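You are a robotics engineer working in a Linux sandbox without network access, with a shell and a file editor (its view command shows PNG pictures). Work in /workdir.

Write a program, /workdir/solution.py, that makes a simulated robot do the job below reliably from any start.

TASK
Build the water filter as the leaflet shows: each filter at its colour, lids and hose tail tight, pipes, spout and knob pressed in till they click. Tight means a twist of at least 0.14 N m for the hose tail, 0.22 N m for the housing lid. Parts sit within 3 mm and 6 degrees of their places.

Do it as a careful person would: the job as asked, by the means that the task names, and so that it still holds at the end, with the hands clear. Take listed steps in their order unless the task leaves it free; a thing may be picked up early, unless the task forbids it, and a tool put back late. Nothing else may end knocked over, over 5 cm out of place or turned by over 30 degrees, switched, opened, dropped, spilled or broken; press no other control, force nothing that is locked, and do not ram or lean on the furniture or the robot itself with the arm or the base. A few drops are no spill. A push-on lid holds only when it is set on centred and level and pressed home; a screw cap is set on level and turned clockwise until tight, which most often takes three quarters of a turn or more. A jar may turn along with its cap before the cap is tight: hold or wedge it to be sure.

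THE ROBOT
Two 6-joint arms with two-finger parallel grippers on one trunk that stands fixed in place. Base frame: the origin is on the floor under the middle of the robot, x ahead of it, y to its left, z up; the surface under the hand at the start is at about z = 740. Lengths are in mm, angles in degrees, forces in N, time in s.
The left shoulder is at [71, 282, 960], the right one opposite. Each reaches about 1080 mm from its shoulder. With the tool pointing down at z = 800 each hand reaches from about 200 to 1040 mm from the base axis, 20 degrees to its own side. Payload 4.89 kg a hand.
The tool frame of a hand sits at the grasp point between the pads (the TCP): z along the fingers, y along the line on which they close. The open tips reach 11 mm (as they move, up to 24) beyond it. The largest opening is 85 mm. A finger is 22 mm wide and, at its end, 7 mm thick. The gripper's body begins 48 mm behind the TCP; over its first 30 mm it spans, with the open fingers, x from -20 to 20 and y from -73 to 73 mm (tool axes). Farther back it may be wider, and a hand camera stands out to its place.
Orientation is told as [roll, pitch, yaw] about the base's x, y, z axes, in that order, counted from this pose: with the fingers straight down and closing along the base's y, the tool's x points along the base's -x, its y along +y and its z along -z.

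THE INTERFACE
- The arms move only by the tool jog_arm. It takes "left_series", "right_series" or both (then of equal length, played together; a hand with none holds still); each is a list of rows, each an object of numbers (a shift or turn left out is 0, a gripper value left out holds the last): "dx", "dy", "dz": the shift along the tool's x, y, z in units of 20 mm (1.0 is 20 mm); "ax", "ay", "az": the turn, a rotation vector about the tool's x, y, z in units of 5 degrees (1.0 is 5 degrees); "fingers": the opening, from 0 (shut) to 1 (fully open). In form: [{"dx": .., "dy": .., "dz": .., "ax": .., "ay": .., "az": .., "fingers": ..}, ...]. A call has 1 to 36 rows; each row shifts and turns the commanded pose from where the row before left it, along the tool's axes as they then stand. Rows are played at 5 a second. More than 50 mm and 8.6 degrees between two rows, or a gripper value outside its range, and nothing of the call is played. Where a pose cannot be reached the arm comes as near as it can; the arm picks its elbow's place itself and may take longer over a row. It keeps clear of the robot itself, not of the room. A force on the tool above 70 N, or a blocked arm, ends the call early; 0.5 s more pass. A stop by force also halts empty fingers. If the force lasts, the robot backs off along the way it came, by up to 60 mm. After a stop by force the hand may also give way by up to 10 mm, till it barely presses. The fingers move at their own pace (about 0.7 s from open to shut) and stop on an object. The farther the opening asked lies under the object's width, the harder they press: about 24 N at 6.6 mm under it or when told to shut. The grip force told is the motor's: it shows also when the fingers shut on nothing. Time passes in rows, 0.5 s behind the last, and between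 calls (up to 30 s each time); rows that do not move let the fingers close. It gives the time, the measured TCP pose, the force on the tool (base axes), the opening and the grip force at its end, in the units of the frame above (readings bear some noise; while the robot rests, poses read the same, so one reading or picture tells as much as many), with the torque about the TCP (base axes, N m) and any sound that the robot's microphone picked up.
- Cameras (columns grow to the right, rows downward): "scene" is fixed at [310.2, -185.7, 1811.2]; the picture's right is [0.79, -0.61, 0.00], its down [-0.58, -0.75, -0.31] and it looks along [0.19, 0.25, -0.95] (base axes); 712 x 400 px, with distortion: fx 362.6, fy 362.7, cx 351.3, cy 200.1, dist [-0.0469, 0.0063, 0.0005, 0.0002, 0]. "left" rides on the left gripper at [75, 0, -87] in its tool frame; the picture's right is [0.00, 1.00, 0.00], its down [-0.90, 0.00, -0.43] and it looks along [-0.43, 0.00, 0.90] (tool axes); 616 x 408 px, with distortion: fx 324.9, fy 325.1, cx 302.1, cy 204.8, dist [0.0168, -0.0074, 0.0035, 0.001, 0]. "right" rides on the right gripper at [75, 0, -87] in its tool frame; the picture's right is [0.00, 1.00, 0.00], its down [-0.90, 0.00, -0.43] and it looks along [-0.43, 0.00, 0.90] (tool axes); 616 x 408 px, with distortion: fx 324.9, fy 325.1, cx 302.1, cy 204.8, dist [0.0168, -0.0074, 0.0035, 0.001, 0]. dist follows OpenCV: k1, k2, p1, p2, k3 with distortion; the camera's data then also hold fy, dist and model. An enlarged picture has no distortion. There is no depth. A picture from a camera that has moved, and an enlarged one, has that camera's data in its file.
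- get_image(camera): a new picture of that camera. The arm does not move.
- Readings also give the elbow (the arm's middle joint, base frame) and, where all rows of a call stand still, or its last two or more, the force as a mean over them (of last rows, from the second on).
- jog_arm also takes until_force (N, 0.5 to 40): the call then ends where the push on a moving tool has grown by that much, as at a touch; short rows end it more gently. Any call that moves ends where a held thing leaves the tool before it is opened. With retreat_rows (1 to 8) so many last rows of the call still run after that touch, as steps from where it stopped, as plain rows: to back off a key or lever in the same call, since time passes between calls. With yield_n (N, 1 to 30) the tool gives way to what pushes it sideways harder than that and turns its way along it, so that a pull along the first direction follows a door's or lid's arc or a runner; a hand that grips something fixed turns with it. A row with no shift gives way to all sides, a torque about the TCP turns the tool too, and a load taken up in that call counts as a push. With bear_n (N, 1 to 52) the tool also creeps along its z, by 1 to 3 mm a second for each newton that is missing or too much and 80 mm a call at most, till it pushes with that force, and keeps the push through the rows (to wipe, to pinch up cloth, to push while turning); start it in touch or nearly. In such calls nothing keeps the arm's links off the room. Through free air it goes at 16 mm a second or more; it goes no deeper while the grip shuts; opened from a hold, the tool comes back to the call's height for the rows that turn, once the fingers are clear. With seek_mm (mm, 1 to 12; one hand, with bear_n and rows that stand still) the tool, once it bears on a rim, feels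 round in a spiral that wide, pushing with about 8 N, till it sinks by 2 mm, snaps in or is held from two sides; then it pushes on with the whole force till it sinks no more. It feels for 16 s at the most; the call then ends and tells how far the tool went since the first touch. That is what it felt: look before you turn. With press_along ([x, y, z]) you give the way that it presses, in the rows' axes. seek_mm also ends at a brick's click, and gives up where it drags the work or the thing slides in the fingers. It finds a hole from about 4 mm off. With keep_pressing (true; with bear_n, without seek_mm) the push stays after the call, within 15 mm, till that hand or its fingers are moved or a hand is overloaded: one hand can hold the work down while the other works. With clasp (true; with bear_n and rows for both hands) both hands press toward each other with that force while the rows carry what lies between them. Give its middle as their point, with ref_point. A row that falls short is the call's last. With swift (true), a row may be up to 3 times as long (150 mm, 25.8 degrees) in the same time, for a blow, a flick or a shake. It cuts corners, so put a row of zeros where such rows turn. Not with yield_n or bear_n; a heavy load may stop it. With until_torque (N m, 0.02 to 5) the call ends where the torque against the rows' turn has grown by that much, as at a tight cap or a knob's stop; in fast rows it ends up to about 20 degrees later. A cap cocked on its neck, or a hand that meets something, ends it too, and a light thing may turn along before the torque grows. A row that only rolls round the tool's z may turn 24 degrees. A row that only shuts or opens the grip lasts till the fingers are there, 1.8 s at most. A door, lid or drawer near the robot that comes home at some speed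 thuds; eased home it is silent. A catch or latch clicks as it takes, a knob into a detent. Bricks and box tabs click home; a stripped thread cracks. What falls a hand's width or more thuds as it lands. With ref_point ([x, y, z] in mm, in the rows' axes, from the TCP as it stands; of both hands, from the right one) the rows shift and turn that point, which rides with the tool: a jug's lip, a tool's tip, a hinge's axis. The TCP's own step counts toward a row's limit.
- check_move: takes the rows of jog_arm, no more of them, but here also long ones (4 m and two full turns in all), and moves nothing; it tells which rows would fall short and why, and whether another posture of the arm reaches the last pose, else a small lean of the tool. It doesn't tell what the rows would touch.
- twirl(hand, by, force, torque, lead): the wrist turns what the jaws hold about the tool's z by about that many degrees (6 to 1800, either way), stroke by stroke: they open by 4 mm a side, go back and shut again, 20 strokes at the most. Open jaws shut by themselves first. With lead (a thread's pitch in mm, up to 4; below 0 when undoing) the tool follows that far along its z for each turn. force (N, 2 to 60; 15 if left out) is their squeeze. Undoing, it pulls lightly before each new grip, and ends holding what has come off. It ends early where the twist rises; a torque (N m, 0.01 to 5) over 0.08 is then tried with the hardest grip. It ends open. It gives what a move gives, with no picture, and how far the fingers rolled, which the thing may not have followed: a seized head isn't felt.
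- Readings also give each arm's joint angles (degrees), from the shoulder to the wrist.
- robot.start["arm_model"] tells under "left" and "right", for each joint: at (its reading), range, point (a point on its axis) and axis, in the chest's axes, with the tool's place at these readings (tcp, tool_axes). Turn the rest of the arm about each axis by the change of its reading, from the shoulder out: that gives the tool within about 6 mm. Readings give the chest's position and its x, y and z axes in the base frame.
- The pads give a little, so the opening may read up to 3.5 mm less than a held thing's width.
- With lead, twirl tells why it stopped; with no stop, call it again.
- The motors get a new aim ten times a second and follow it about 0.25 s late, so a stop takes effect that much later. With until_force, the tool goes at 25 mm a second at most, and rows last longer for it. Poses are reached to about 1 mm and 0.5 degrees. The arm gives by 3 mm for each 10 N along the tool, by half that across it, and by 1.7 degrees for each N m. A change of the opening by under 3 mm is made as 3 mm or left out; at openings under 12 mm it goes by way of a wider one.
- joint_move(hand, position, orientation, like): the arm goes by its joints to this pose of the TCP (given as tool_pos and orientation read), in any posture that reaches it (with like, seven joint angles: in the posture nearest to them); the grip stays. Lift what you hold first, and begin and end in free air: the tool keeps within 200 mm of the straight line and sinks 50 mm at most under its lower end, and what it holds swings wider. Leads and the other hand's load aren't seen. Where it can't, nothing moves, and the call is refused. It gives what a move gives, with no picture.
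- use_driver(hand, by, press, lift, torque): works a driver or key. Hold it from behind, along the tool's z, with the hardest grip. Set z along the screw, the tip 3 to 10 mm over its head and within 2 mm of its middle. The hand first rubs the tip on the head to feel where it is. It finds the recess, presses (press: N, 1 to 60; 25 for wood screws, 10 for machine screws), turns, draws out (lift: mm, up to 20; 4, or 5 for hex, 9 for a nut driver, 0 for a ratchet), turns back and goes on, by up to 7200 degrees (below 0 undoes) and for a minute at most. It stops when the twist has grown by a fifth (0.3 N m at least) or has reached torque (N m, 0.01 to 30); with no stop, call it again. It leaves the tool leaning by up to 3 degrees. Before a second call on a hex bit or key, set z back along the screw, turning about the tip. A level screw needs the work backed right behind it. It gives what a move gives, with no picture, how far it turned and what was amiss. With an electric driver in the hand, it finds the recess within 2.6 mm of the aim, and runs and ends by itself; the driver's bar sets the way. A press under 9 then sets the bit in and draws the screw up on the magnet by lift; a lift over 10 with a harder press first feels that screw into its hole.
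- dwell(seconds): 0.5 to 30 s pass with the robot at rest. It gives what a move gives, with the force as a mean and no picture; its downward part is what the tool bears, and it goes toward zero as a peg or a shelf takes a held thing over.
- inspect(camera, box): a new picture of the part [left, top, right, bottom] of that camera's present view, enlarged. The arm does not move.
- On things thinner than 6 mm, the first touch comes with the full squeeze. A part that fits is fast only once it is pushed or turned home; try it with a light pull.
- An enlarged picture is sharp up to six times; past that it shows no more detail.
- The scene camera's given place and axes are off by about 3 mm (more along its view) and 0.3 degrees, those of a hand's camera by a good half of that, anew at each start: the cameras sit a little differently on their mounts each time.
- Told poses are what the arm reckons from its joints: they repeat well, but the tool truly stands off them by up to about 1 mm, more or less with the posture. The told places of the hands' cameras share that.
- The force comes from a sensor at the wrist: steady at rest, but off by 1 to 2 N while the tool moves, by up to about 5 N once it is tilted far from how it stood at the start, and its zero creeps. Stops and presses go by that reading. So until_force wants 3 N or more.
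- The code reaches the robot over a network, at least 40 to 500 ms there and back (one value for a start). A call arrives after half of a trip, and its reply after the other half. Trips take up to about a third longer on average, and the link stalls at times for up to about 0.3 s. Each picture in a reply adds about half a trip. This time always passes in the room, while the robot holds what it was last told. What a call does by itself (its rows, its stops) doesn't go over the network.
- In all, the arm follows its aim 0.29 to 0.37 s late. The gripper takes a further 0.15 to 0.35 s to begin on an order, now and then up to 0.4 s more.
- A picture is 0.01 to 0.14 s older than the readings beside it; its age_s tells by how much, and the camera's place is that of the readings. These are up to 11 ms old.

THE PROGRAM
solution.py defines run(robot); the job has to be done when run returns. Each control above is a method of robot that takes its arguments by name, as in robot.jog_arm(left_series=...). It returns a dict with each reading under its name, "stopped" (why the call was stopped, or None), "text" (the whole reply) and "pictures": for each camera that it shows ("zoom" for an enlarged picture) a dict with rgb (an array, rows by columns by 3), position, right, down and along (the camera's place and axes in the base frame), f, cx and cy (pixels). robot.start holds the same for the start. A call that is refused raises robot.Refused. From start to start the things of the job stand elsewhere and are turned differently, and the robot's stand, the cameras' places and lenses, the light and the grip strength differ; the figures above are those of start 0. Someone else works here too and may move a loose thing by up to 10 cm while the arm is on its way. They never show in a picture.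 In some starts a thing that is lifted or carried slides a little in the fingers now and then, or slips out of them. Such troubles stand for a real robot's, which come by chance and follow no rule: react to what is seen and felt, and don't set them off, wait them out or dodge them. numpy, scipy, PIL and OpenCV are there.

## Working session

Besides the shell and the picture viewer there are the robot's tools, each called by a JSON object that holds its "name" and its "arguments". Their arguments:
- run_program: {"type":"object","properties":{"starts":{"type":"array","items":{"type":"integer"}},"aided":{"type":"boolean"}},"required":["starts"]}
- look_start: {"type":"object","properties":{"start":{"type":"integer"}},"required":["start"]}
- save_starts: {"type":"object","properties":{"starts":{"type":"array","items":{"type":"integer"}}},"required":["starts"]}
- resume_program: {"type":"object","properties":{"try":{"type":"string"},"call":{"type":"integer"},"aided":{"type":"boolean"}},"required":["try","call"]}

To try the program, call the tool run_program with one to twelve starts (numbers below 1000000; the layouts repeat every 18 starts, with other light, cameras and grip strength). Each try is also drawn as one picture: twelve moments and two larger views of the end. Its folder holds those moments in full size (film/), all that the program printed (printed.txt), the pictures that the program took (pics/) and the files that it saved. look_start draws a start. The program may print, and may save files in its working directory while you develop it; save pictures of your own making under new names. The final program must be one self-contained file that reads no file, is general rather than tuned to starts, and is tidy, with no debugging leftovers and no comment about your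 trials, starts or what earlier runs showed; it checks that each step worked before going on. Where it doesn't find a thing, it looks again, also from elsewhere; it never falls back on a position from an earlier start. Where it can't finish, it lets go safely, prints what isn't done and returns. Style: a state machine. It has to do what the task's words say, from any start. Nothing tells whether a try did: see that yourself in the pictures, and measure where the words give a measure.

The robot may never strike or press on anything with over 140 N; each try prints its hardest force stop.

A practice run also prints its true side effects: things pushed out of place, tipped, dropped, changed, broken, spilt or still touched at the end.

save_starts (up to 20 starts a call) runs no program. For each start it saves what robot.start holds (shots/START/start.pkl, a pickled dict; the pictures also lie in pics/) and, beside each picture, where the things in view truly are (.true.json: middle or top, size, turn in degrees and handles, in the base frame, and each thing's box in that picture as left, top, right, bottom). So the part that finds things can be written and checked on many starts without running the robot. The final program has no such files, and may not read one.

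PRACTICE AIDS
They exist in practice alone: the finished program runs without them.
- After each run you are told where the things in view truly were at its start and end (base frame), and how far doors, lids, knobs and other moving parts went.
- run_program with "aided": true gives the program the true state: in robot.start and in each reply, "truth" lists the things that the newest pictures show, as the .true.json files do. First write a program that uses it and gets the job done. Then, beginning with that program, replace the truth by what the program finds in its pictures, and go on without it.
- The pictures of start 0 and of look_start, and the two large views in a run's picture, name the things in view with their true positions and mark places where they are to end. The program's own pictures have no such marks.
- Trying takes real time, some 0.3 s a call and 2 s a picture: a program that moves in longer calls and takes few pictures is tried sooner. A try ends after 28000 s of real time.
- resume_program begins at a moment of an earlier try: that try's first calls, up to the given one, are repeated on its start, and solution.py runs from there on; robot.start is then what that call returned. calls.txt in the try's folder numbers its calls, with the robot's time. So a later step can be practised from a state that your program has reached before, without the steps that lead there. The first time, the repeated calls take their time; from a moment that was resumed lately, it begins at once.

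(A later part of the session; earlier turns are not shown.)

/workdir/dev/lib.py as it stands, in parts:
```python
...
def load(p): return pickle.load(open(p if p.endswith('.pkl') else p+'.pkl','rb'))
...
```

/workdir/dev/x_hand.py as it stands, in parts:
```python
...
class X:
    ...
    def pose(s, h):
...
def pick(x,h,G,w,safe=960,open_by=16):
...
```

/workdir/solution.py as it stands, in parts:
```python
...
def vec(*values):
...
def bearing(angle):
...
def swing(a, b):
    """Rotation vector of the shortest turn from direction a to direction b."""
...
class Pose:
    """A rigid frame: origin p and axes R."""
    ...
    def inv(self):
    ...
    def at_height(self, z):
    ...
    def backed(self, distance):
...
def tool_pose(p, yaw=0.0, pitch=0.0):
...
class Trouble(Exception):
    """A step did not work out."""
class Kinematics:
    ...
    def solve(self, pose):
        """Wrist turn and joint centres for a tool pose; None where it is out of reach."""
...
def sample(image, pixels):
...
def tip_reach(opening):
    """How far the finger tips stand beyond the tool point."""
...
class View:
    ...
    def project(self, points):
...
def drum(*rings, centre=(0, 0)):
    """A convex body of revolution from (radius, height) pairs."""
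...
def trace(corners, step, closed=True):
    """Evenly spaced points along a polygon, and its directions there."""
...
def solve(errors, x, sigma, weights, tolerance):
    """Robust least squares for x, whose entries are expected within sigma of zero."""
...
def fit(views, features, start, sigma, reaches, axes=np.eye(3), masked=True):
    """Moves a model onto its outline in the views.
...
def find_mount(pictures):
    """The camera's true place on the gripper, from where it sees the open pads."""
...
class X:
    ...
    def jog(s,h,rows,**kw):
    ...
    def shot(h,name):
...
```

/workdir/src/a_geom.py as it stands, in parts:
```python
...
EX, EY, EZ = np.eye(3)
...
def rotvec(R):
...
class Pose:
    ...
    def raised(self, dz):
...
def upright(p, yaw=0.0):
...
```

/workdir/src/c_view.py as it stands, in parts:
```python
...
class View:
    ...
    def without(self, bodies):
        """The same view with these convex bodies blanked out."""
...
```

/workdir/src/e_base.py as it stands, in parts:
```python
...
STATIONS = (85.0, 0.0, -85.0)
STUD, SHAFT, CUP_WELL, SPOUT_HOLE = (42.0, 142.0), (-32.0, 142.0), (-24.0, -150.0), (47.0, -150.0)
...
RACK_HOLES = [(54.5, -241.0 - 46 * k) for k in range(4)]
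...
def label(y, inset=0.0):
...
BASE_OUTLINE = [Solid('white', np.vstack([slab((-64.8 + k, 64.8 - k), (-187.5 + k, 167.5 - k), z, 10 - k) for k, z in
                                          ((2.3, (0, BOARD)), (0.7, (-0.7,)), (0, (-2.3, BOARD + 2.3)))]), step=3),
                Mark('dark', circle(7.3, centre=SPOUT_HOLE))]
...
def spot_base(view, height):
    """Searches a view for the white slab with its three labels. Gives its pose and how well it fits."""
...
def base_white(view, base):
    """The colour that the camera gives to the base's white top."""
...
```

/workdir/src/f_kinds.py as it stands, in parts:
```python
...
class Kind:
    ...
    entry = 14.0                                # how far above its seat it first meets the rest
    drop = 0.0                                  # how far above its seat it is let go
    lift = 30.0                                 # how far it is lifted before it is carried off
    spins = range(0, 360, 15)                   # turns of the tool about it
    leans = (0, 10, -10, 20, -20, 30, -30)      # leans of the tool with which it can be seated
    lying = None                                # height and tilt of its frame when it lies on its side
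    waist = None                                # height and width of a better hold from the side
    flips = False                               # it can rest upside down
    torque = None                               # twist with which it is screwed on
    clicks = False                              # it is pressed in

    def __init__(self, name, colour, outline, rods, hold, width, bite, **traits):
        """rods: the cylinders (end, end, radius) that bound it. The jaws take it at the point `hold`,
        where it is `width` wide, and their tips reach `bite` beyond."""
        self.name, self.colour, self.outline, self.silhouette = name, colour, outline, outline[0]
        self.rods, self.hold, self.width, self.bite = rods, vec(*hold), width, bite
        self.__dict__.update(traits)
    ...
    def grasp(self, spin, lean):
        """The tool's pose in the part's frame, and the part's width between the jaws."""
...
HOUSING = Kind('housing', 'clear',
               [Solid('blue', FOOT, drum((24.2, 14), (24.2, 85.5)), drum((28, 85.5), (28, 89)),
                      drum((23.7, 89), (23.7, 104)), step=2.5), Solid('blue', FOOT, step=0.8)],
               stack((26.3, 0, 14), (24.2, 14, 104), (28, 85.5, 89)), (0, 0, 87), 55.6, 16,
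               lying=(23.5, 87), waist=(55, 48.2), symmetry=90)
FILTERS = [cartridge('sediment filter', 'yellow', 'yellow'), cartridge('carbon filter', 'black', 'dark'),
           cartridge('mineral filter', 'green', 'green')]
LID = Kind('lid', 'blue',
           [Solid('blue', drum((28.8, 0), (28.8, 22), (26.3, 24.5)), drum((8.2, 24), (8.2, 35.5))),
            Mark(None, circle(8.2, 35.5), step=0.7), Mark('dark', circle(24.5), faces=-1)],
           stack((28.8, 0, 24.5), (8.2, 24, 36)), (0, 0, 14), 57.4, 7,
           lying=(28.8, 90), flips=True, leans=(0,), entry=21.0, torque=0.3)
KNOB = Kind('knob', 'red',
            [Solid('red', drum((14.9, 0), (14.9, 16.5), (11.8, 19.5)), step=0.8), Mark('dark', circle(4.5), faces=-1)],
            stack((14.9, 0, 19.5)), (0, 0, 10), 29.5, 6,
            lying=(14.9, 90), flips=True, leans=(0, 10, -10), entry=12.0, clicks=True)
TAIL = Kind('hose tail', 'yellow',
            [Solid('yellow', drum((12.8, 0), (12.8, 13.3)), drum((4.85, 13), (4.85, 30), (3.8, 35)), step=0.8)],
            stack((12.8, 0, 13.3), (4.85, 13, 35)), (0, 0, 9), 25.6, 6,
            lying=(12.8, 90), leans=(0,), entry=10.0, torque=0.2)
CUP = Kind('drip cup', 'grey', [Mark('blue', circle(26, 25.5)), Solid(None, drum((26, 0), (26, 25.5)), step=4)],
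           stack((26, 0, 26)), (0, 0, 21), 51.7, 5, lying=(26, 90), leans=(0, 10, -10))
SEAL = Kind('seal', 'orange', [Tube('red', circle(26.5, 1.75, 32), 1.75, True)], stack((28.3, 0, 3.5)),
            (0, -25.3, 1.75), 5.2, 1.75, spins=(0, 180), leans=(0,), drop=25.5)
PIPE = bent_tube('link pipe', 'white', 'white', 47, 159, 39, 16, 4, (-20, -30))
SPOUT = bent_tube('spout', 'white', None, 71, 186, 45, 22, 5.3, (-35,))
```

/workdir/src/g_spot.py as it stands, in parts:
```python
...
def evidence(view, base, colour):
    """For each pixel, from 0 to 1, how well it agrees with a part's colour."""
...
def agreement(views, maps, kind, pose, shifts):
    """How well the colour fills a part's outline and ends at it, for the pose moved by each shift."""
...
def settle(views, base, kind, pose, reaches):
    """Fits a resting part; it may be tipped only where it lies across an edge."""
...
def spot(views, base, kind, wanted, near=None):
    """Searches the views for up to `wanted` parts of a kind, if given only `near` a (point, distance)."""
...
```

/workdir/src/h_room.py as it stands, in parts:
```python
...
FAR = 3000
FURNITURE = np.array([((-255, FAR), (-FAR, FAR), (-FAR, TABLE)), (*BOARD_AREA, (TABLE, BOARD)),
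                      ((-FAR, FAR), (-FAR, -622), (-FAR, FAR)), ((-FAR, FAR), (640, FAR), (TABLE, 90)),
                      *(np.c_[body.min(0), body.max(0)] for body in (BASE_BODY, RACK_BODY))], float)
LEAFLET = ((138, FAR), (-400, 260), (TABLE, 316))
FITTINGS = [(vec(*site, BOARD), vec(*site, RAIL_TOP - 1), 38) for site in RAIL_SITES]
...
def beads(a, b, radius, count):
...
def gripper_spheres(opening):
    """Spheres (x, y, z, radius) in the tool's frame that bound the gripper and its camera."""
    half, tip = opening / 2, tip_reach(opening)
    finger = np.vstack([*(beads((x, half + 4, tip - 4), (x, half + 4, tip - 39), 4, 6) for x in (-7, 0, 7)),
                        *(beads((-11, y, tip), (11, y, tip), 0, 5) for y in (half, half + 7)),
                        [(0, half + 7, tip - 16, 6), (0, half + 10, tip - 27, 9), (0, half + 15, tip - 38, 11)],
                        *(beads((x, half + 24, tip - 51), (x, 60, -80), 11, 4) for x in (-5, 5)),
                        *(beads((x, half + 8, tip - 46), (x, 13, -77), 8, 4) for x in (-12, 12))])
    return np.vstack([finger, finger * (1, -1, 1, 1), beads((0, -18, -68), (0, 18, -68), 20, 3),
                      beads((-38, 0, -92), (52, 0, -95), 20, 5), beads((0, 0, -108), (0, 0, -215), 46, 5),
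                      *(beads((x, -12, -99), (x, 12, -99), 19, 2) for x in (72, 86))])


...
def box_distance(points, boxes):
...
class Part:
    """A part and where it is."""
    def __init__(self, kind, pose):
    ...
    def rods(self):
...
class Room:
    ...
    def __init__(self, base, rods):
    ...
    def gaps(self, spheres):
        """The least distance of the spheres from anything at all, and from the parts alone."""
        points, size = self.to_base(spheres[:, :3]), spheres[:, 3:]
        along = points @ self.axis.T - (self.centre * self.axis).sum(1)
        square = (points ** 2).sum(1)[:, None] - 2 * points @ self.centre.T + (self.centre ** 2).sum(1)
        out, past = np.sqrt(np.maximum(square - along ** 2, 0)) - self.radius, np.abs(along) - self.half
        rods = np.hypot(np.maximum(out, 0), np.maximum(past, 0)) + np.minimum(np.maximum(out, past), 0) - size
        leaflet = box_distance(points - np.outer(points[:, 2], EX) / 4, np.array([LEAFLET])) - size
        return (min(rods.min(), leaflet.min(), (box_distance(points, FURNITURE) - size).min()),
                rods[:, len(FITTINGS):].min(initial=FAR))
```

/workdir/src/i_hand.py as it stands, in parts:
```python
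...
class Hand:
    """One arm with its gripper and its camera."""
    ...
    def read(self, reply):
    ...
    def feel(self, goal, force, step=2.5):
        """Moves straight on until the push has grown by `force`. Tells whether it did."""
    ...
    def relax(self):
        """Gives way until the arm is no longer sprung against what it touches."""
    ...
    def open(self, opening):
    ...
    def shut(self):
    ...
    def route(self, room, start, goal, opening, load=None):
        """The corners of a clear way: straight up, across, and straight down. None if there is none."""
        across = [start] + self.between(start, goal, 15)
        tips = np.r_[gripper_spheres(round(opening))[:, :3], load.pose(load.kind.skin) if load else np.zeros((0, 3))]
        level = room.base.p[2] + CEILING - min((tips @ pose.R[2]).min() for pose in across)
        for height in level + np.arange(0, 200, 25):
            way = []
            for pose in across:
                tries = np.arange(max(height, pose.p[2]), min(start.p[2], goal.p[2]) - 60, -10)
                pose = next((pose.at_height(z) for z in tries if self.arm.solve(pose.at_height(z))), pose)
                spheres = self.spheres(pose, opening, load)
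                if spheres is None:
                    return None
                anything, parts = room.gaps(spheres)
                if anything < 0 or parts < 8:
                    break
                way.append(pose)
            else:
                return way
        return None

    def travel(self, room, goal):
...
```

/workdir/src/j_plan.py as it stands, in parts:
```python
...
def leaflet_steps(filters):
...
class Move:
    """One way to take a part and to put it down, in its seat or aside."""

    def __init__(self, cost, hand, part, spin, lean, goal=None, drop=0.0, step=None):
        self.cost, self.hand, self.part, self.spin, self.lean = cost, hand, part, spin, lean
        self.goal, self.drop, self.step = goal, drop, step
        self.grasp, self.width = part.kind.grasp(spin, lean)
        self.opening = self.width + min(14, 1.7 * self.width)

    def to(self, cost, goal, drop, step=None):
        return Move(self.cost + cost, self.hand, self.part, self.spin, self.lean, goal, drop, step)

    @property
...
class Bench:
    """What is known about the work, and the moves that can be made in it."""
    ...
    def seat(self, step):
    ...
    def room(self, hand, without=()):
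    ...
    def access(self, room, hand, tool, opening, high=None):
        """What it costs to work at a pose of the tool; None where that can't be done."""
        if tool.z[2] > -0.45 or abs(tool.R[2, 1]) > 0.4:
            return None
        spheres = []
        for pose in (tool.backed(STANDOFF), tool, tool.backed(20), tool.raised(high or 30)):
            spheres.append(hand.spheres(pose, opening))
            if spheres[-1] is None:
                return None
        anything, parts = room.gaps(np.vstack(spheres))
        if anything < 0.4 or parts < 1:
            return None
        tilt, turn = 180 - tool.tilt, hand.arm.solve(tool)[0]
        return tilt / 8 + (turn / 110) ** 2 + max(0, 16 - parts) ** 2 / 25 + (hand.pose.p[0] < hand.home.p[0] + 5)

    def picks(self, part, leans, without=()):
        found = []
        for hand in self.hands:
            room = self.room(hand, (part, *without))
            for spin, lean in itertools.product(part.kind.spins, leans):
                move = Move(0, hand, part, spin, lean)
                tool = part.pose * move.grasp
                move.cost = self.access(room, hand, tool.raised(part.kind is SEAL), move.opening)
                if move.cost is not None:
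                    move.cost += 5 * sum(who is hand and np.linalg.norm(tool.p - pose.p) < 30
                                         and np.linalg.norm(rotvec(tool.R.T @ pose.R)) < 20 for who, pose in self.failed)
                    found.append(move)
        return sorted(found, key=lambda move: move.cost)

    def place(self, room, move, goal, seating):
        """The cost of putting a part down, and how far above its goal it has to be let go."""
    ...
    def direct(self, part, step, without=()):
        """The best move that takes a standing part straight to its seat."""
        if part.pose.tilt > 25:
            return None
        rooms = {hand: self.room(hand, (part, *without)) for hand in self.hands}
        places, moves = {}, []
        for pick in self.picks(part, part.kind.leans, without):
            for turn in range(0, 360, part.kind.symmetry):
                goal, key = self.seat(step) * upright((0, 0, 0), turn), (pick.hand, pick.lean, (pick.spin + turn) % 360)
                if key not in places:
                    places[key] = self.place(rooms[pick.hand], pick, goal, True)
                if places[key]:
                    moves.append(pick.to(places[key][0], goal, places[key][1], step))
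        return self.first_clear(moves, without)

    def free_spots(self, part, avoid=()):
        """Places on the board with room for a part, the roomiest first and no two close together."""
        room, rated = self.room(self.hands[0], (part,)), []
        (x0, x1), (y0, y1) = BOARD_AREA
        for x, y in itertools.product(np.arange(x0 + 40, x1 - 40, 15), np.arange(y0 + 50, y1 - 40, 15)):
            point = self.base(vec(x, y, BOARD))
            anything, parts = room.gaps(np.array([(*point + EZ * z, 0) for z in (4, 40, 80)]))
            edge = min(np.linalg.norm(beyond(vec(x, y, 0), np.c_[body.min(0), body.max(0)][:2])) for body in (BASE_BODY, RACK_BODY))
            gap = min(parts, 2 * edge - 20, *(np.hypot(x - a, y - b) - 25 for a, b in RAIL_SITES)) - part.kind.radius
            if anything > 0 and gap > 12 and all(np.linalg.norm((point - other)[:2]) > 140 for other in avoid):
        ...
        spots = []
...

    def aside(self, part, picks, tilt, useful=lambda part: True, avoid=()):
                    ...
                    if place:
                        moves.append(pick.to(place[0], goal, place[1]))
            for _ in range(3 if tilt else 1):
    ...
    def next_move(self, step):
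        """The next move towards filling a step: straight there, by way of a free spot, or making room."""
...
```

View /workdir/dev/v.png

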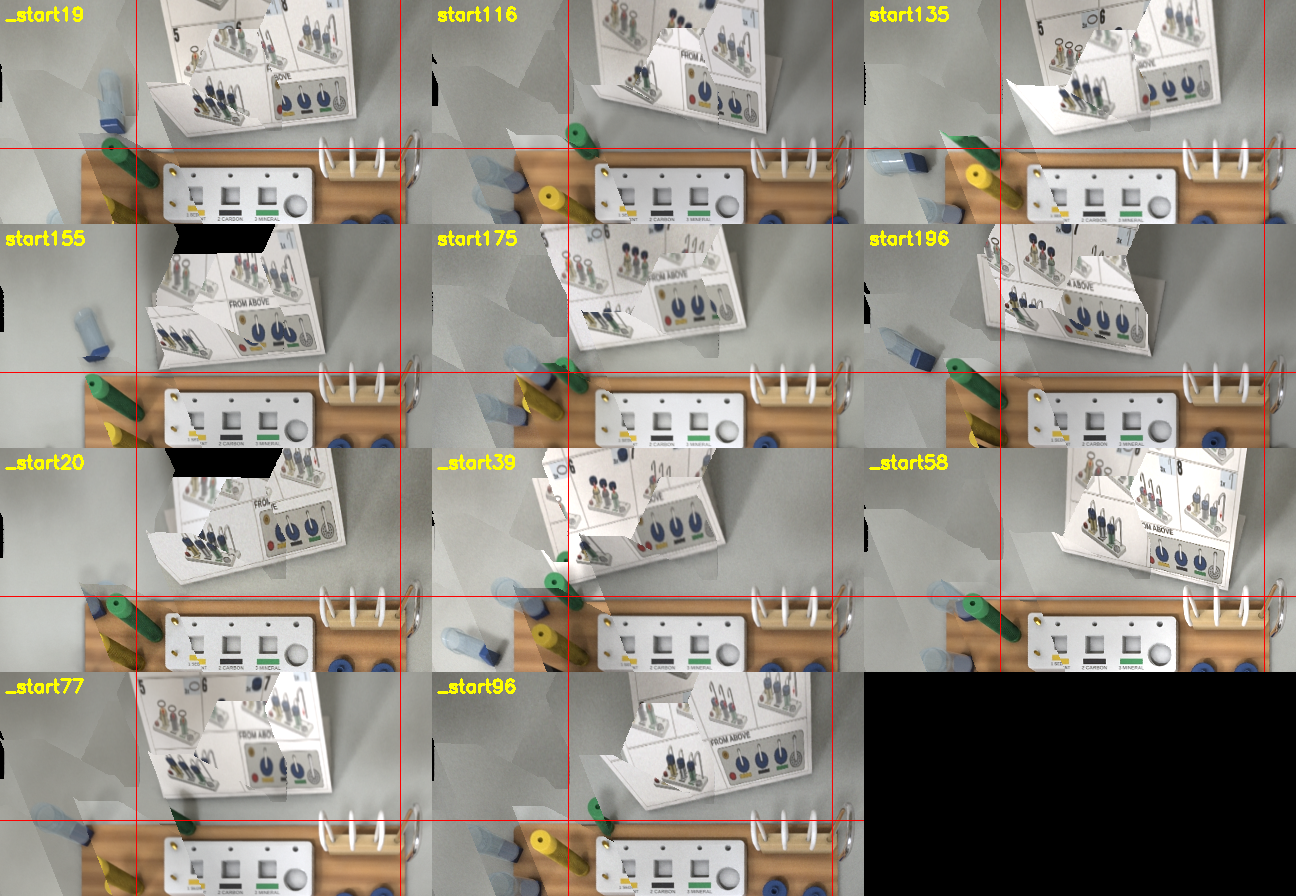

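```bash
cd /workdir; python3 - <<'E'
s=open('src/h_room.py').read()
s=s.replace("LEAFLET = ((138, FAR), (-400, 260), (TABLE, 316))","LEAFLET = np.array([((138, FAR), (-400, y), (TABLE, 316)) for y in (200, 340)], float)    # surely, and perhaps")
s=s.replace("beads((x, half + 24, tip - 51), (x, 60, -80), 11, 4) for x in (-5, 5)","beads((x, half + 22.5, tip - 51), (x, 58, -80), 9, 4) for x in (-6, 6)")
s=s.replace('''The least distance of the spheres from anything at all, and from the parts alone.''','''The least distance of the spheres from anything, from the parts, and from where the leaflet may stand.''')
s=s.replace('''        leaflet = box_distance(points - np.outer(points[:, 2], EX) / 4, np.array([LEAFLET])) - size
        return (min(rods.min(), leaflet.min(), (box_distance(points, FURNITURE) - size).min()),
                rods[:, len(FITTINGS):].min(initial=FAR))''','''        surely, perhaps = (box_distance(points - np.outer(points[:, 2], EX) / 4, LEAFLET) - size).min(0)
        return (min(rods.min(), surely, (box_distance(points, FURNITURE) - size).min()),
                rods[:, len(FITTINGS):].min(initial=FAR), perhaps)''')
open('src/h_room.py','w').write(s)
s=open('src/i_hand.py').read()
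s=s.replace("anything, parts = room.gaps(spheres)","anything, parts, _ = room.gaps(spheres)")
open('src/i_hand.py','w').write(s)
s=open('src/j_plan.py').read()
s=s.replace("anything, parts = room.gaps(np.vstack(spheres))","anything, parts, leaflet = room.gaps(np.vstack(spheres))")
s=s.replace("        return tilt / 8 + (turn / 110) ** 2 + max(0, 16 - parts) ** 2 / 25 + (hand.pose.p[0] < hand.home.p[0] + 5)",
"        return (tilt / 8 + (turn / 110) ** 2 + max(0, 16 - parts) ** 2 / 25 + max(0, -leaflet) / 5\n                + (np.linalg.norm(hand.pose.p - hand.home.p) < 10))")
s=s.replace("anything, parts = room.gaps(np.array","anything, parts, _ = room.gaps(np.array")
s=s.replace('''    def __init__(self, cost, hand, part, spin, lean, goal=None, drop=0.0, step=None):
        self.cost, self.hand, self.part, self.spin, self.lean = cost, hand, part, spin, lean
        self.goal, self.drop, self.step = goal, drop, step
        self.grasp, self.width = part.kind.grasp(spin, lean)
        self.opening = self.width + min(14, 1.7 * self.width)

    def to(self, cost, goal, drop, step=None):
        return Move(self.cost + cost, self.hand, self.part, self.spin, self.lean, goal, drop, step)
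''','''    def __init__(self, hand, part, spin, lean):
        self.hand, self.part, self.spin, self.lean = hand, part, spin, lean
        self.grasp, self.width = part.kind.grasp(spin, lean)
        self.cost, self.opening = 0.0, self.width
        self.goal, self.drop, self.step = None, 0.0, None

    def to(self, goal, cost, drop, step=None):
        move = copy.copy(self)
        move.goal, move.cost, move.drop, move.step = goal, self.cost + cost, drop, step
        return move
''')
s=s.replace('''                move = Move(0, hand, part, spin, lean)
                tool = part.pose * move.grasp
                move.cost = self.access(room, hand, tool.raised(part.kind is SEAL), move.opening)
                if move.cost is not None:
                    move.cost += 5 * sum(who is hand and np.linalg.norm(tool.p - pose.p) < 30
                                         and np.linalg.norm(rotvec(tool.R.T @ pose.R)) < 20 for who, pose in self.failed)
                    found.append(move)
''','''                move = Move(hand, part, spin, lean)
                tool = part.pose * move.grasp
                for play, extra in ((min(14, 1.7 * move.width), 0), (7, 4)):
                    cost = self.access(room, hand, tool.raised(part.kind is SEAL), move.width + play)
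                    if cost is not None:
                        tried = sum(who is hand and np.linalg.norm(tool.p - pose.p) < 30
                                    and np.linalg.norm(rotvec(tool.R.T @ pose.R)) < 20 for who, pose in self.failed)
                        move.cost, move.opening = cost + extra + 5 * tried, move.width + play
                        found.append(move)
                        break
''')
s=s.replace("pick.to(places[key][0], goal, places[key][1], step)","pick.to(goal, *places[key], step)").replace("pick.to(place[0], goal, place[1])","pick.to(goal, *place)")
s=s.replace("key = self.seat(step) * upright((0, 0, 0), turn), (pick.hand, pick.lean, (pick.spin + turn) % 360)","key = self.seat(step) * upright((0, 0, 0), turn), (pick.hand, pick.lean, pick.opening, (pick.spin + turn) % 360)")
open('src/j_plan.py','w').write(s)
E
sed -i 's/Move(0,/Move(/' dev/t4.py
OMP_NUM_THREADS=1 python3 dev/t3.py 19 20 39 58 77 96 & OMP_NUM_THREADS=1 python3 dev/t3.py 116 135 155 175 196; wait
```

```text
_start19 [629. -80.] 19s drip:l knob:l ~hose:l-55c13 ~mine:l hose:l hous:l hous:l ~hous:l-90c18T87 ~hous:l-55c11 hous:l sedi:l carb:l mine:l seal:lc8 seal:lc9 seal:lc10 lid:r lid:r lid:r link:r-20 link:r-20 link:r-20c17 spou:r-35c9
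start116 [681. -30.] 13s drip:l knob:l ~hose:l45c11 hose:l hous:l hous:l hous:l sedi:l carb:l mine:l seal:lc8 seal:lc9 seal:lc9 lid:l lid:r lid:r link:r-20 link:r-20 link:r-20c17 spou:r-35c9
_start20 [831.  22.] 15s drip:r knob:l ~hose:l110c13T90 ~hose:l45c11 ~mine:l hose:l hous:l hous:l hous:l-10 sedi:l carb:l mine:l-10c8 seal:lc8 seal:lc9 seal:rc10 ~lid:r lid:l ~lid:r lid:l lid:r link:r-20 link:r-20 link:r-20c17 spou:r-35c9
start135 [731.  19.] 14s drip:l knob:l ~hose:l-45c11 hose:l hous:l hous:l ~hous:l-55c11 hous:l sedi:l carb:l mine:l seal:lc8 seal:lc9 seal:lc9 lid:l lid:l ~lid:r-20c6 lid:r link:r-20 link:r-20 link:r-20c17 spou:r-35c9
_start39 [582. -78.] 14s drip:l knob:l hose:l hous:l hous:l ~hous:l-55c11 hous:l sedi:l carb:l mine:l seal:lc9 seal:lc10 seal:rc10 lid:r lid:r lid:r link:r-20 link:r-20 link:r-20c17 spou:r-35c9
start155 [831.  21.] 15s drip:r knob:l ~hose:l-45c18 hose:l hous:l ~hous:l-45c11 hous:l ~hous:l-110c11T87 ~hous:r-55c13 hous:r sedi:lc7 carb:l mine:l-10c8 seal:lc8 seal:lc9 seal:rc10 ~lid:r-10 lid:l ~lid:r lid:l lid:r link:r-20 link:r-20 link:r-20c17 spou:r-35c9
_start58 [681.  20.] 13s drip:l knob:l ~hose:l-45c11 hose:l hous:l hous:l hous:l sedi:l carb:l mine:l seal:lc8 seal:lc9 seal:lc9 lid:l lid:l lid:r link:r-20 link:r-20 link:r-20c17 spou:r-35c9
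start175 [731. -81.] 13s drip:r knob:r ~hose:r45c11 hose:r hous:r hous:l hous:l sedi:l carb:l mine:l-10c8 seal:lc8 seal:lc9 seal:lc10 lid:r lid:r ~lid:r-10 lid:r link:r-20 link:r-20 link:r-20c17 spou:r-35c9
_start77 [581.  20.] 17s drip:r knob:r ~hose:r-45c11 ~mine:r hose:r hous:r hous:l hous:l sedi:l carb:l mine:l seal:lc8 seal:lc9 seal:lc9 lid:l lid:l lid:r link:r-20 link:r-20 link:r-20c17 spou:r-35c9
start196 [631. -29.] 18s drip:r knob:r ~hose:r45c11 hose:r hous:r ~hous:l-45c13 hous:l ~hous:l-55c11 hous:l sedi:l carb:l mine:l seal:lc8 seal:lc9 seal:lc9 lid:l lid:r ~lid:r-10 lid:r link:r-20 link:r-20 link:r-20c17 spou:r-35c9
_start96 [730.  21.] 14s drip:l knob:l ~hose:l-55c13 ~mine:l hose:l hous:l hous:l hous:l sedi:l carb:l mine:l seal:lc8 seal:lc9 seal:lc9 lid:l lid:r lid:r link:r-20 link:r-20 link:r-20c17 spou:r-35c9
```

```bash
cd /workdir; cat > src/k_job.py <<'E'


# ---------------------------------------------------------------- the job

SEARCH_POSES = [(0, (505, 0, 1143)), (0, (600, 200, 1143)), (1, (505, -200, 1143)), (1, (400, 0, 1143))]
LOOKOUTS = [(0, 0, 60), (0, -165, 150), (0, 20, 400), (0, -165, 430), (1, -165, -130), (1, -40, -300), (1, -165, -370)]
LOOKOUT_HEIGHT = 316
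SEARCH_ORDER = (*FILTERS, LID, KNOB, TAIL, SEAL, CUP, HOUSING)


def distance(a, b):
    return np.linalg.norm(a.p - b.p)


def angle_between(a, b):
    return np.linalg.norm(swing(a.z, b.z))


class Job:
    """The state machine. Each state is a method that returns the next state."""

    def __init__(self, robot):
        self.robot = robot
        self.hands = [Hand(robot, 'left'), Hand(robot, 'right')]
        self.bench = Bench(self.hands)
        self.hand, self.move = self.hands[0], None
        self.surveys, self.troubles = 0, 0

    def run(self):
        state = self.find_base
        while state:
            state = self.advance(state)

    def advance(self, state):
        try:
            return state()
        except (Trouble, self.robot.Refused) as trouble:
            print(f'Trouble: {trouble}.')
            self.troubles += 1
            return self.recover if self.troubles < 6 else self.finish

    @property
    def step(self):
        return next((step for step in self.bench.steps if not step.done), None)

    def use(self, hand):
        """Sends the other hand home."""
        for other in self.hands:
            if other is not hand:
                self.park(other)
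        self.hand = hand
        return hand

    def park(self, hand):
        if distance(hand.pose, hand.home) > 10:
            hand.travel(self.bench.room(hand), hand.home)

    # ---- looking

    def find_base(self):
        for hand in self.hands:
            hand.open(85)
            hand.move(hand.pose.at_height(max(hand.pose.p[2], 1080)), 46)
        for index, point in SEARCH_POSES:
            hand, other = self.hands[index], self.hands[1 - index]
            other.move(other.home, 46)
            hand.move(tool_pose(point), 46)
            picture = hand.picture()
            hand.mount = find_mount([picture, self.robot.start['pictures'][hand.side]])[0]
            view = hand.view(picture)
            base, share = spot_base(view, 774)
            if share > 0.7:
                self.bench.base, hand.white = base, base_white(view, base)
                self.bench.steps = leaflet_steps(read_labels(hand.view(picture), base))
                return self.survey
        print('The base of the filter was not found.')
        return self.finish

    def survey(self):
        bench, shots = self.bench, []
        shift = 35 * bearing(140 * self.surveys) * (self.surveys > 0)
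        for index, x, y in LOOKOUTS:
            hand, goal = self.hands[index], tool_pose(bench.base(vec(x, y, LOOKOUT_HEIGHT) + shift))
            if hand.arm.solve(goal):
                self.use(hand).open(85)
                hand.travel(bench.room(hand), goal)
                shots.append((hand, hand.picture(), hand.pose))
        if not self.surveys:
            for hand in self.hands:
                own = [shot[1:] for shot in shots if shot[0] is hand]
                hand.mount = find_mount([picture for picture, _ in own])[0]
            hand.white = base_white(hand.view(*own[0]), bench.base)
        self.surveys += 1
        seated = [body for part in bench.parts(bench.loose) for body in part.bodies]
        views = [hand.view(picture, tool).without(seated) for hand, picture, tool in shots]
        base, share = fit(views, BASE_OUTLINE, bench.base, (5, 5, 3, 0, 0, 2), (5, 3, 2, 1.5))
        if share > 0.5:
            bench.base = base
        bench.loose = find_parts(views, bench.base, [step.kind for step in bench.steps if not step.done])
        return self.plan

    def gauge(self, view):
        """Measures how the held part sits in the fingers."""
        hand = self.hand
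        kind, held = hand.load.kind, hand.held
        frame = Pose(hand.pose((0, 0, tip_reach(hand.width) - 6)), hand.pose.R)
        sigma = (2, 2, 2, 5, 5, 0) if kind is SEAL else (1.5, 0.3, 3, 0.5, 4, 0.5)
        pose, share = fit([view], kind.outline, held.pose, sigma, (6, 4, 2.5, 1.5, 1), frame)
        if share > 0.4:
            hand.load = Part(kind, hand.pose.inv() * pose)
        return share

    def find_seat(self, view):
        """Measures the base afresh, with the camera that also sees the held part."""
        bench, goal = self.bench, self.move.goal
        view = view.without([body for part in bench.parts() + [self.hand.held] for body in part.bodies])
        frame = Pose((*goal.p[:2], bench.base.p[2]))
        base, share = fit([view], BASE_OUTLINE, bench.base, (2, 2, 0.3, 0, 0, 0.5), (4, 2.5, 1.5, 1), frame)
        if share > 0.4:
            self.move.goal, bench.base = base * bench.base.inv() * goal, base
        return share

    # ---- moving one part

    def plan(self):
        if not self.step:
            return self.finish
        self.move = self.bench.next_move(self.step)
        if not self.move:
            raise Trouble(f'no {self.step.kind.name} is in sight and in reach')
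        return self.approach

    def approach(self):
        move, bench = self.move, self.bench
        hand, part = self.use(move.hand), move.part
        hand.open(move.opening)
        hand.travel(bench.room(hand), (part.pose * move.grasp).backed(STANDOFF))
        pose, score = sight(hand.view(), bench.base, part)
        if score < 0.7:
            print(f'The {part.kind.name} is not where it was; looking again.')
            self.troubles += 0.5
            return self.survey
        shift, part.pose = distance(pose, part.pose), pose
        return self.plan if shift > 6 else self.grasp

    def grasp(self):
        hand, move = self.hand, self.move
        kind, tool = move.part.kind, move.part.pose * move.grasp
        hand.move(tool.backed(STANDOFF - 15))
        if hand.feel(tool.backed(5 if kind is SEAL else 0), 6, 5):
            raise Trouble(f'the fingers met something on their way to the {kind.name}')
        if kind is SEAL:
            hand.feel(tool.raised(-3), 4, 1.5)
        hand.shut()
        if not max(move.width - 5, move.width / 2) < hand.opening < move.width + 3:
            raise Trouble(f'the {kind.name} was missed')
        self.bench.loose.remove(move.part)
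        hand.load, hand.width = Part(kind, move.grasp.inv()), hand.opening
        hand.move(hand.pose.raised(kind.lift), 10)
        return self.carry

    def carry(self):
        hand, move = self.hand, self.move
        self.gauge(hand.view())
        hand.travel(self.bench.room(hand), move.hover * hand.load.pose.inv())
        return self.aim

    def aim(self):
        hand, move = self.hand, self.move
        for _ in range(3):
            view = hand.view()
            self.gauge(view)
            if move.step:
                self.find_seat(view)
            error = distance(hand.held.pose, move.hover)
            hand.move(move.hover * hand.load.pose.inv(), 5)
            if error < 3:
                break
        return self.lower

    def gap(self):
        return self.hand.held.pose.p[2] - self.move.goal.p[2]

    def lower(self):
        hand, move = self.hand, self.move
        kind = move.part.kind
        hand.feel(move.goal.raised(move.drop or -3) * hand.load.pose.inv(), 5)
        if move.step and kind.clicks:
            return self.press
        if move.step and kind.torque:
            return self.screw
        if self.gap() > move.drop + 3:
            hand.jog(STILL, bear_n=8, seek_mm=4)
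        return self.release

    def press(self):
        hand, move = self.hand, self.move
        hand.feel(move.goal.raised(-8) * hand.load.pose.inv(), 20, 1.5)
        return self.release

    def screw(self):
        hand, move = self.hand, self.move
        kind = move.part.kind
        hand.jog(STILL, bear_n=8)
        hand.jog([{'az': 2.0}] * 12, bear_n=8, until_torque=kind.torque)
        hand.load = None
        for _ in range(4):
            hand.read(self.robot.twirl(hand=hand.side, by=480, force=25, torque=kind.torque, lead=kind.lead))
            if hand.stopped:
                break
        hand.tare = hand.force
        return self.release

    def release(self):
        hand, move = self.hand, self.move
        hand.relax()
        hand.open(move.opening)
        hand.move(hand.pose.backed(STANDOFF), 15)
        if move.step:
            return self.check
        self.bench.loose.append(Part(move.part.kind, move.goal))
        return self.plan

    def check(self):
        move = self.move
        kind, view = move.part.kind, self.hand.view()
        self.found = fit([view], kind.outline, move.goal, (1.5, 1.5, 6, 3, 3, 0), (6, 4, 2.5, 1.5, 1))
        move.step.done, self.troubles = True, 0
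        return self.plan

    def recover(self):
        hand = self.hand
        hand.open(min(hand.opening + 14, 85))
        hand.move(hand.pose.backed(STANDOFF), 15)
        return self.survey

    def finish(self):
        for hand in self.hands:
            self.park(hand)
        for step in self.bench.steps:
            if not step.done:
                print(f'Not done: {step.kind.name}.')
        return None


def run(robot):
    Job(robot).run()
E
cat >> src/e_base.py <<'E'

E
cat >> src/g_spot.py <<'E'



def sight(view, base, part):
    """Looks closely at a loose part. Gives its pose and how sure that is."""
    kind = part.kind
    if kind in (PIPE, SPOUT):
        return racked([view], kind, part.pose)
    pose, share = settle([view], base, kind, part.pose, (5, 3, 2, 1.5, 1))
    return pose, agreement([view], [evidence(view, base, kind.colour)], kind, pose, np.zeros((1, 3)))[0] + share / 2


def racked(views, kind, pose):
    """Fits a bent tube that stands in the rack."""
    pose, share = fit(views, kind.outline, pose, (0.7, 0.7, 0.7, 1.5, 1.5, 8), (8, 5, 3, 2, 1.2), Pose(pose((0, 0, 25))))
    return pose, share + 0.3


def find_parts(views, base, wanted):
    """Searches the views for one loose part for each entry of `wanted`."""
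    fixed = [base(label(y, -2)) for y in STATIONS] + [base(drum((7, 0), (7, 13), centre=c)) for c in (STUD, SHAFT)]
    parts = []
    for kind, hole in zip((PIPE, PIPE, PIPE, SPOUT), RACK_HOLES):
        pose, score = racked(views[-3:], kind, base * Pose((*hole, -21)))
        if score > 0.7:
            parts.append(Part(kind, pose))
    views = [view.without(fixed) for view in views]
    for kind in (*FILTERS, LID, KNOB, TAIL, SEAL, CUP, HOUSING):
        for pose, _ in spot(views, base, kind, wanted.count(kind)) if kind in wanted else ():
            parts.append(Part(kind, pose))
            views = [view.without(parts[-1].bodies) for view in views]
    return parts


def read_labels(view, base):
    """The filters in the order that the colours of the base's labels ask for."""
    pixels = [view.project(base(trace(label(y, 4), 2)[0])) for y in STATIONS]
    match = {kind: [sample(evidence(view, base, kind.colour), spots).mean() for spots in pixels] for kind in FILTERS}
    return max(itertools.permutations(FILTERS), key=lambda order: sum(match[kind][k] for k, kind in enumerate(order)))
E
sed -i "s/    torque = None                               # twist with which it is screwed on/    torque, lead = None, None                   # twist with which it is screwed on, and its thread's pitch/; s/entry=21.0, torque=0.3)/entry=21.0, torque=0.3, lead=3)/; s/entry=10.0, torque=0.2)/entry=10.0, torque=0.2, lead=2)/" src/f_kinds.py
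sed -i '/^SEARCH_ORDER/d' src/k_job.py
cat > dev/dbg.py <<'E'


# ================= development wrapper
import pickle, os, base64, io, traceback
LOG = open('log.txt', 'w')
def log(*a): print(*a, file=LOG, flush=True)
r1 = lambda v: np.round(np.array(v, float), 1).tolist()
KINDS = {k.name: k for k in (*FILTERS, LID, KNOB, TAIL, SEAL, CUP, HOUSING, PIPE, SPOUT)}
TN = {'housing': 'filter housing', 'lid': 'housing lid', 'knob': 'flow knob', 'seal': 'housing seal'}
class Proxy:
    def __init__(s, robot, n=0): s.r, s.start, s.Refused, s.n, s.truth, s.job = robot, robot.start, robot.Refused, n, [], None
    def __getattr__(s, name):
        def call(**kw):
            try: rep = getattr(s.r, name)(**kw)
            except s.Refused as e: log('  REFUSED', name, e); raise
            s.n += 1
            if rep.get('truth'): s.truth = rep['truth']
            if name in ('get_image', 'inspect'):
                h = [h for h in s.job.hands if h.side == kw['camera']][0]
                pic = list(rep['pictures'].values())[0]
                pickle.dump(dict(pic=pic, tool=(h.pose.p, h.pose.R), mount=(h.mount.p, h.mount.R), white=h.white, opening=h.opening, truth=rep.get('truth'),
                                 job=dumps(s.job), state=s.job.now), open(f'v{s.n:03d}.pkl', 'wb'))
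                log(f'  {s.n} {name} {h.side}')
            elif 'left_tool_pos' in rep:
                h = kw.get('hand') or ('left' if 'left_series' in kw else 'right')
                o = {k: v for k, v in kw.items() if 'series' not in k and k != 'hand'}
                ex = {k: v for k, v in rep.items() if not k.startswith(('left_', 'right_', 'chest')) and k not in ('text', 'time', 'pictures', 'truth', 'stopped')}
                log(f"  {s.n} t{rep['time']} {h[0]} {name if name != 'jog_arm' else len(kw[h + '_series'])} {o or ''}", rep[h + '_tool_pos'], rep[h + '_orientation'], 'F', rep[h + '_wrist_force'], 'M', rep[h + '_moment'],
                    'op', rep[h + '_opening'], rep[h + '_finger_force'] or '', (rep['stopped'] or '').replace('the force on the tool changed by as much as was asked', 'TOUCH'), ex or '')
            return rep
        return call
class Pk(pickle.Pickler):
    def persistent_id(s, o):
        if isinstance(o, Kind): return ('kind', o.name)
        if isinstance(o, Proxy): return ('robot', 0)
        if isinstance(o, type) and o.__name__ in ('Pose', 'Hand', 'Job', 'Bench', 'Part', 'Step', 'Move', 'Kinematics'): return ('class', o.__name__)
def dumps(o):
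    f = io.BytesIO(); Pk(f, 2).dump(o); return f.getvalue()
def loads(b, robot=None):
    class Up(pickle.Unpickler):
        def persistent_load(s, k): return KINDS[k[1]] if k[0] == 'kind' else robot if k[0] == 'robot' else globals()[k[1]]
    return Up(io.BytesIO(b)).load()
def versus(job, part):
    tt = [t for t in job.robot.truth if t['name'] == TN.get(part.kind.name, part.kind.name)]
    if not tt: return ''
    t = min(tt, key=lambda t: np.linalg.norm(part.middle - t['centre']))
    return f"err {r1(part.middle - t['centre'])} tilt {part.pose.tilt:.1f}/{t.get('tilt')}"
def spy(name, after):
    f = getattr(Job, name, None)
    if f:
        def g(self, *a, **k):
            before = (self.hand.load, self.bench.base); r = f(self, *a, **k); log('   ', name, *after(self, r, *before)); return r
        g.__name__ = name; setattr(Job, name, g)
def rel(a, b): d = b.inv() * a; return f'{r1(d.p)} {r1(rotvec(d.R))}'
spy('gauge', lambda j, r, load, base: (r, 'vs nominal', rel(j.hand.load.pose, j.move.grasp.inv()), versus(j, j.hand.held)))
spy('find_seat', lambda j, r, load, base: (r, rel(j.bench.base, base), r1(j.bench.base.p), round(j.bench.base.yaw, 2)))
_sight = sight
def sight(view, base, part, *a):
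    pose, score = _sight(view, base, part, *a); log(f'    sight {score:.2f}', rel(pose, part.pose), versus(JOB, Part(part.kind, pose))); return pose, score
_advance = Job.advance
def advance(self, state):
    self.now = state.__name__; m = self.move
    extra = ''
    if self.now == 'approach': extra = f'{m.part.kind.name} {m.hand.side} spin {m.spin} lean {m.lean} cost {m.cost:.1f} drop {m.drop} {"seat" if m.step else "aside"} from {r1(m.part.middle)} to {r1(m.goal.p)}'
    if self.hand.load and m: extra = f'gap {self.gap():.1f} off {r1((self.hand.held.pose.p - m.goal.p)[:2])}'
    log(f'[{self.robot.n}] {self.now.upper()} {extra}')
    pickle.dump((self.robot.n, self.now, dumps(self)), open(f's{self.robot.n:03d}_{self.now}.pkl', 'wb'))
    nxt = _advance(self, state)
    if self.now == 'survey':
        log('    base', r1(self.bench.base.p), round(self.bench.base.yaw, 2), [(p.kind.name[:4], *np.round(self.bench.base.inv()(p.middle)[:2]).astype(int).tolist(), round(p.pose.tilt)) for p in self.bench.loose])
    if self.now == 'check' and getattr(self, 'found', None):
        log(f'    check {self.found[1]:.2f}', r1(self.found[0].p - m.goal.p), round(self.found[0].tilt, 1), versus(self, Part(m.part.kind, self.found[0])), '| goal', versus(self, Part(m.part.kind, m.goal)))
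    if self.now == 'find_base' and ONLY is not None: self.bench.steps = [s for k, s in enumerate(self.bench.steps) if k in ONLY]
    if STOP and STOP(self, nxt): return None
    return nxt
Job.advance = advance
_print = print
def print(*a, **k):
    if 'file' not in k: log('!!', *a)
    _print(*a, **k)
ONLY = RESUME = STOP = None
def run(robot):
    global JOB
    if RESUME:
        n, now, b = pickle.loads(base64.b64decode(RESUME)); proxy = Proxy(robot, n); JOB = proxy.job = loads(b, proxy)
        state = getattr(JOB, now)
        while state: state = JOB.advance(state)
    else:
        proxy = Proxy(robot); JOB = proxy.job = Job(proxy); JOB.run()
E
cat > dev/mk.sh <<'E'
#!/bin/bash
# usage: mk.sh [python snippet] [resume pkl]
cd /workdir; cat src/*.py dev/dbg.py > solution.py; echo "$1" >> solution.py
if [ -n "$2" ]; then echo "RESUME='$(base64 -w0 $2)'" >> solution.py; fi
python3 -c "import ast;ast.parse(open('solution.py').read())"
E
chmod +x dev/mk.sh; dev/mk.sh "ONLY=[0,1,2]"; python3 -c "
exec(open('/workdir/solution.py').read()); print('ok')"; rm -f log.txt
```

```text
ok
```

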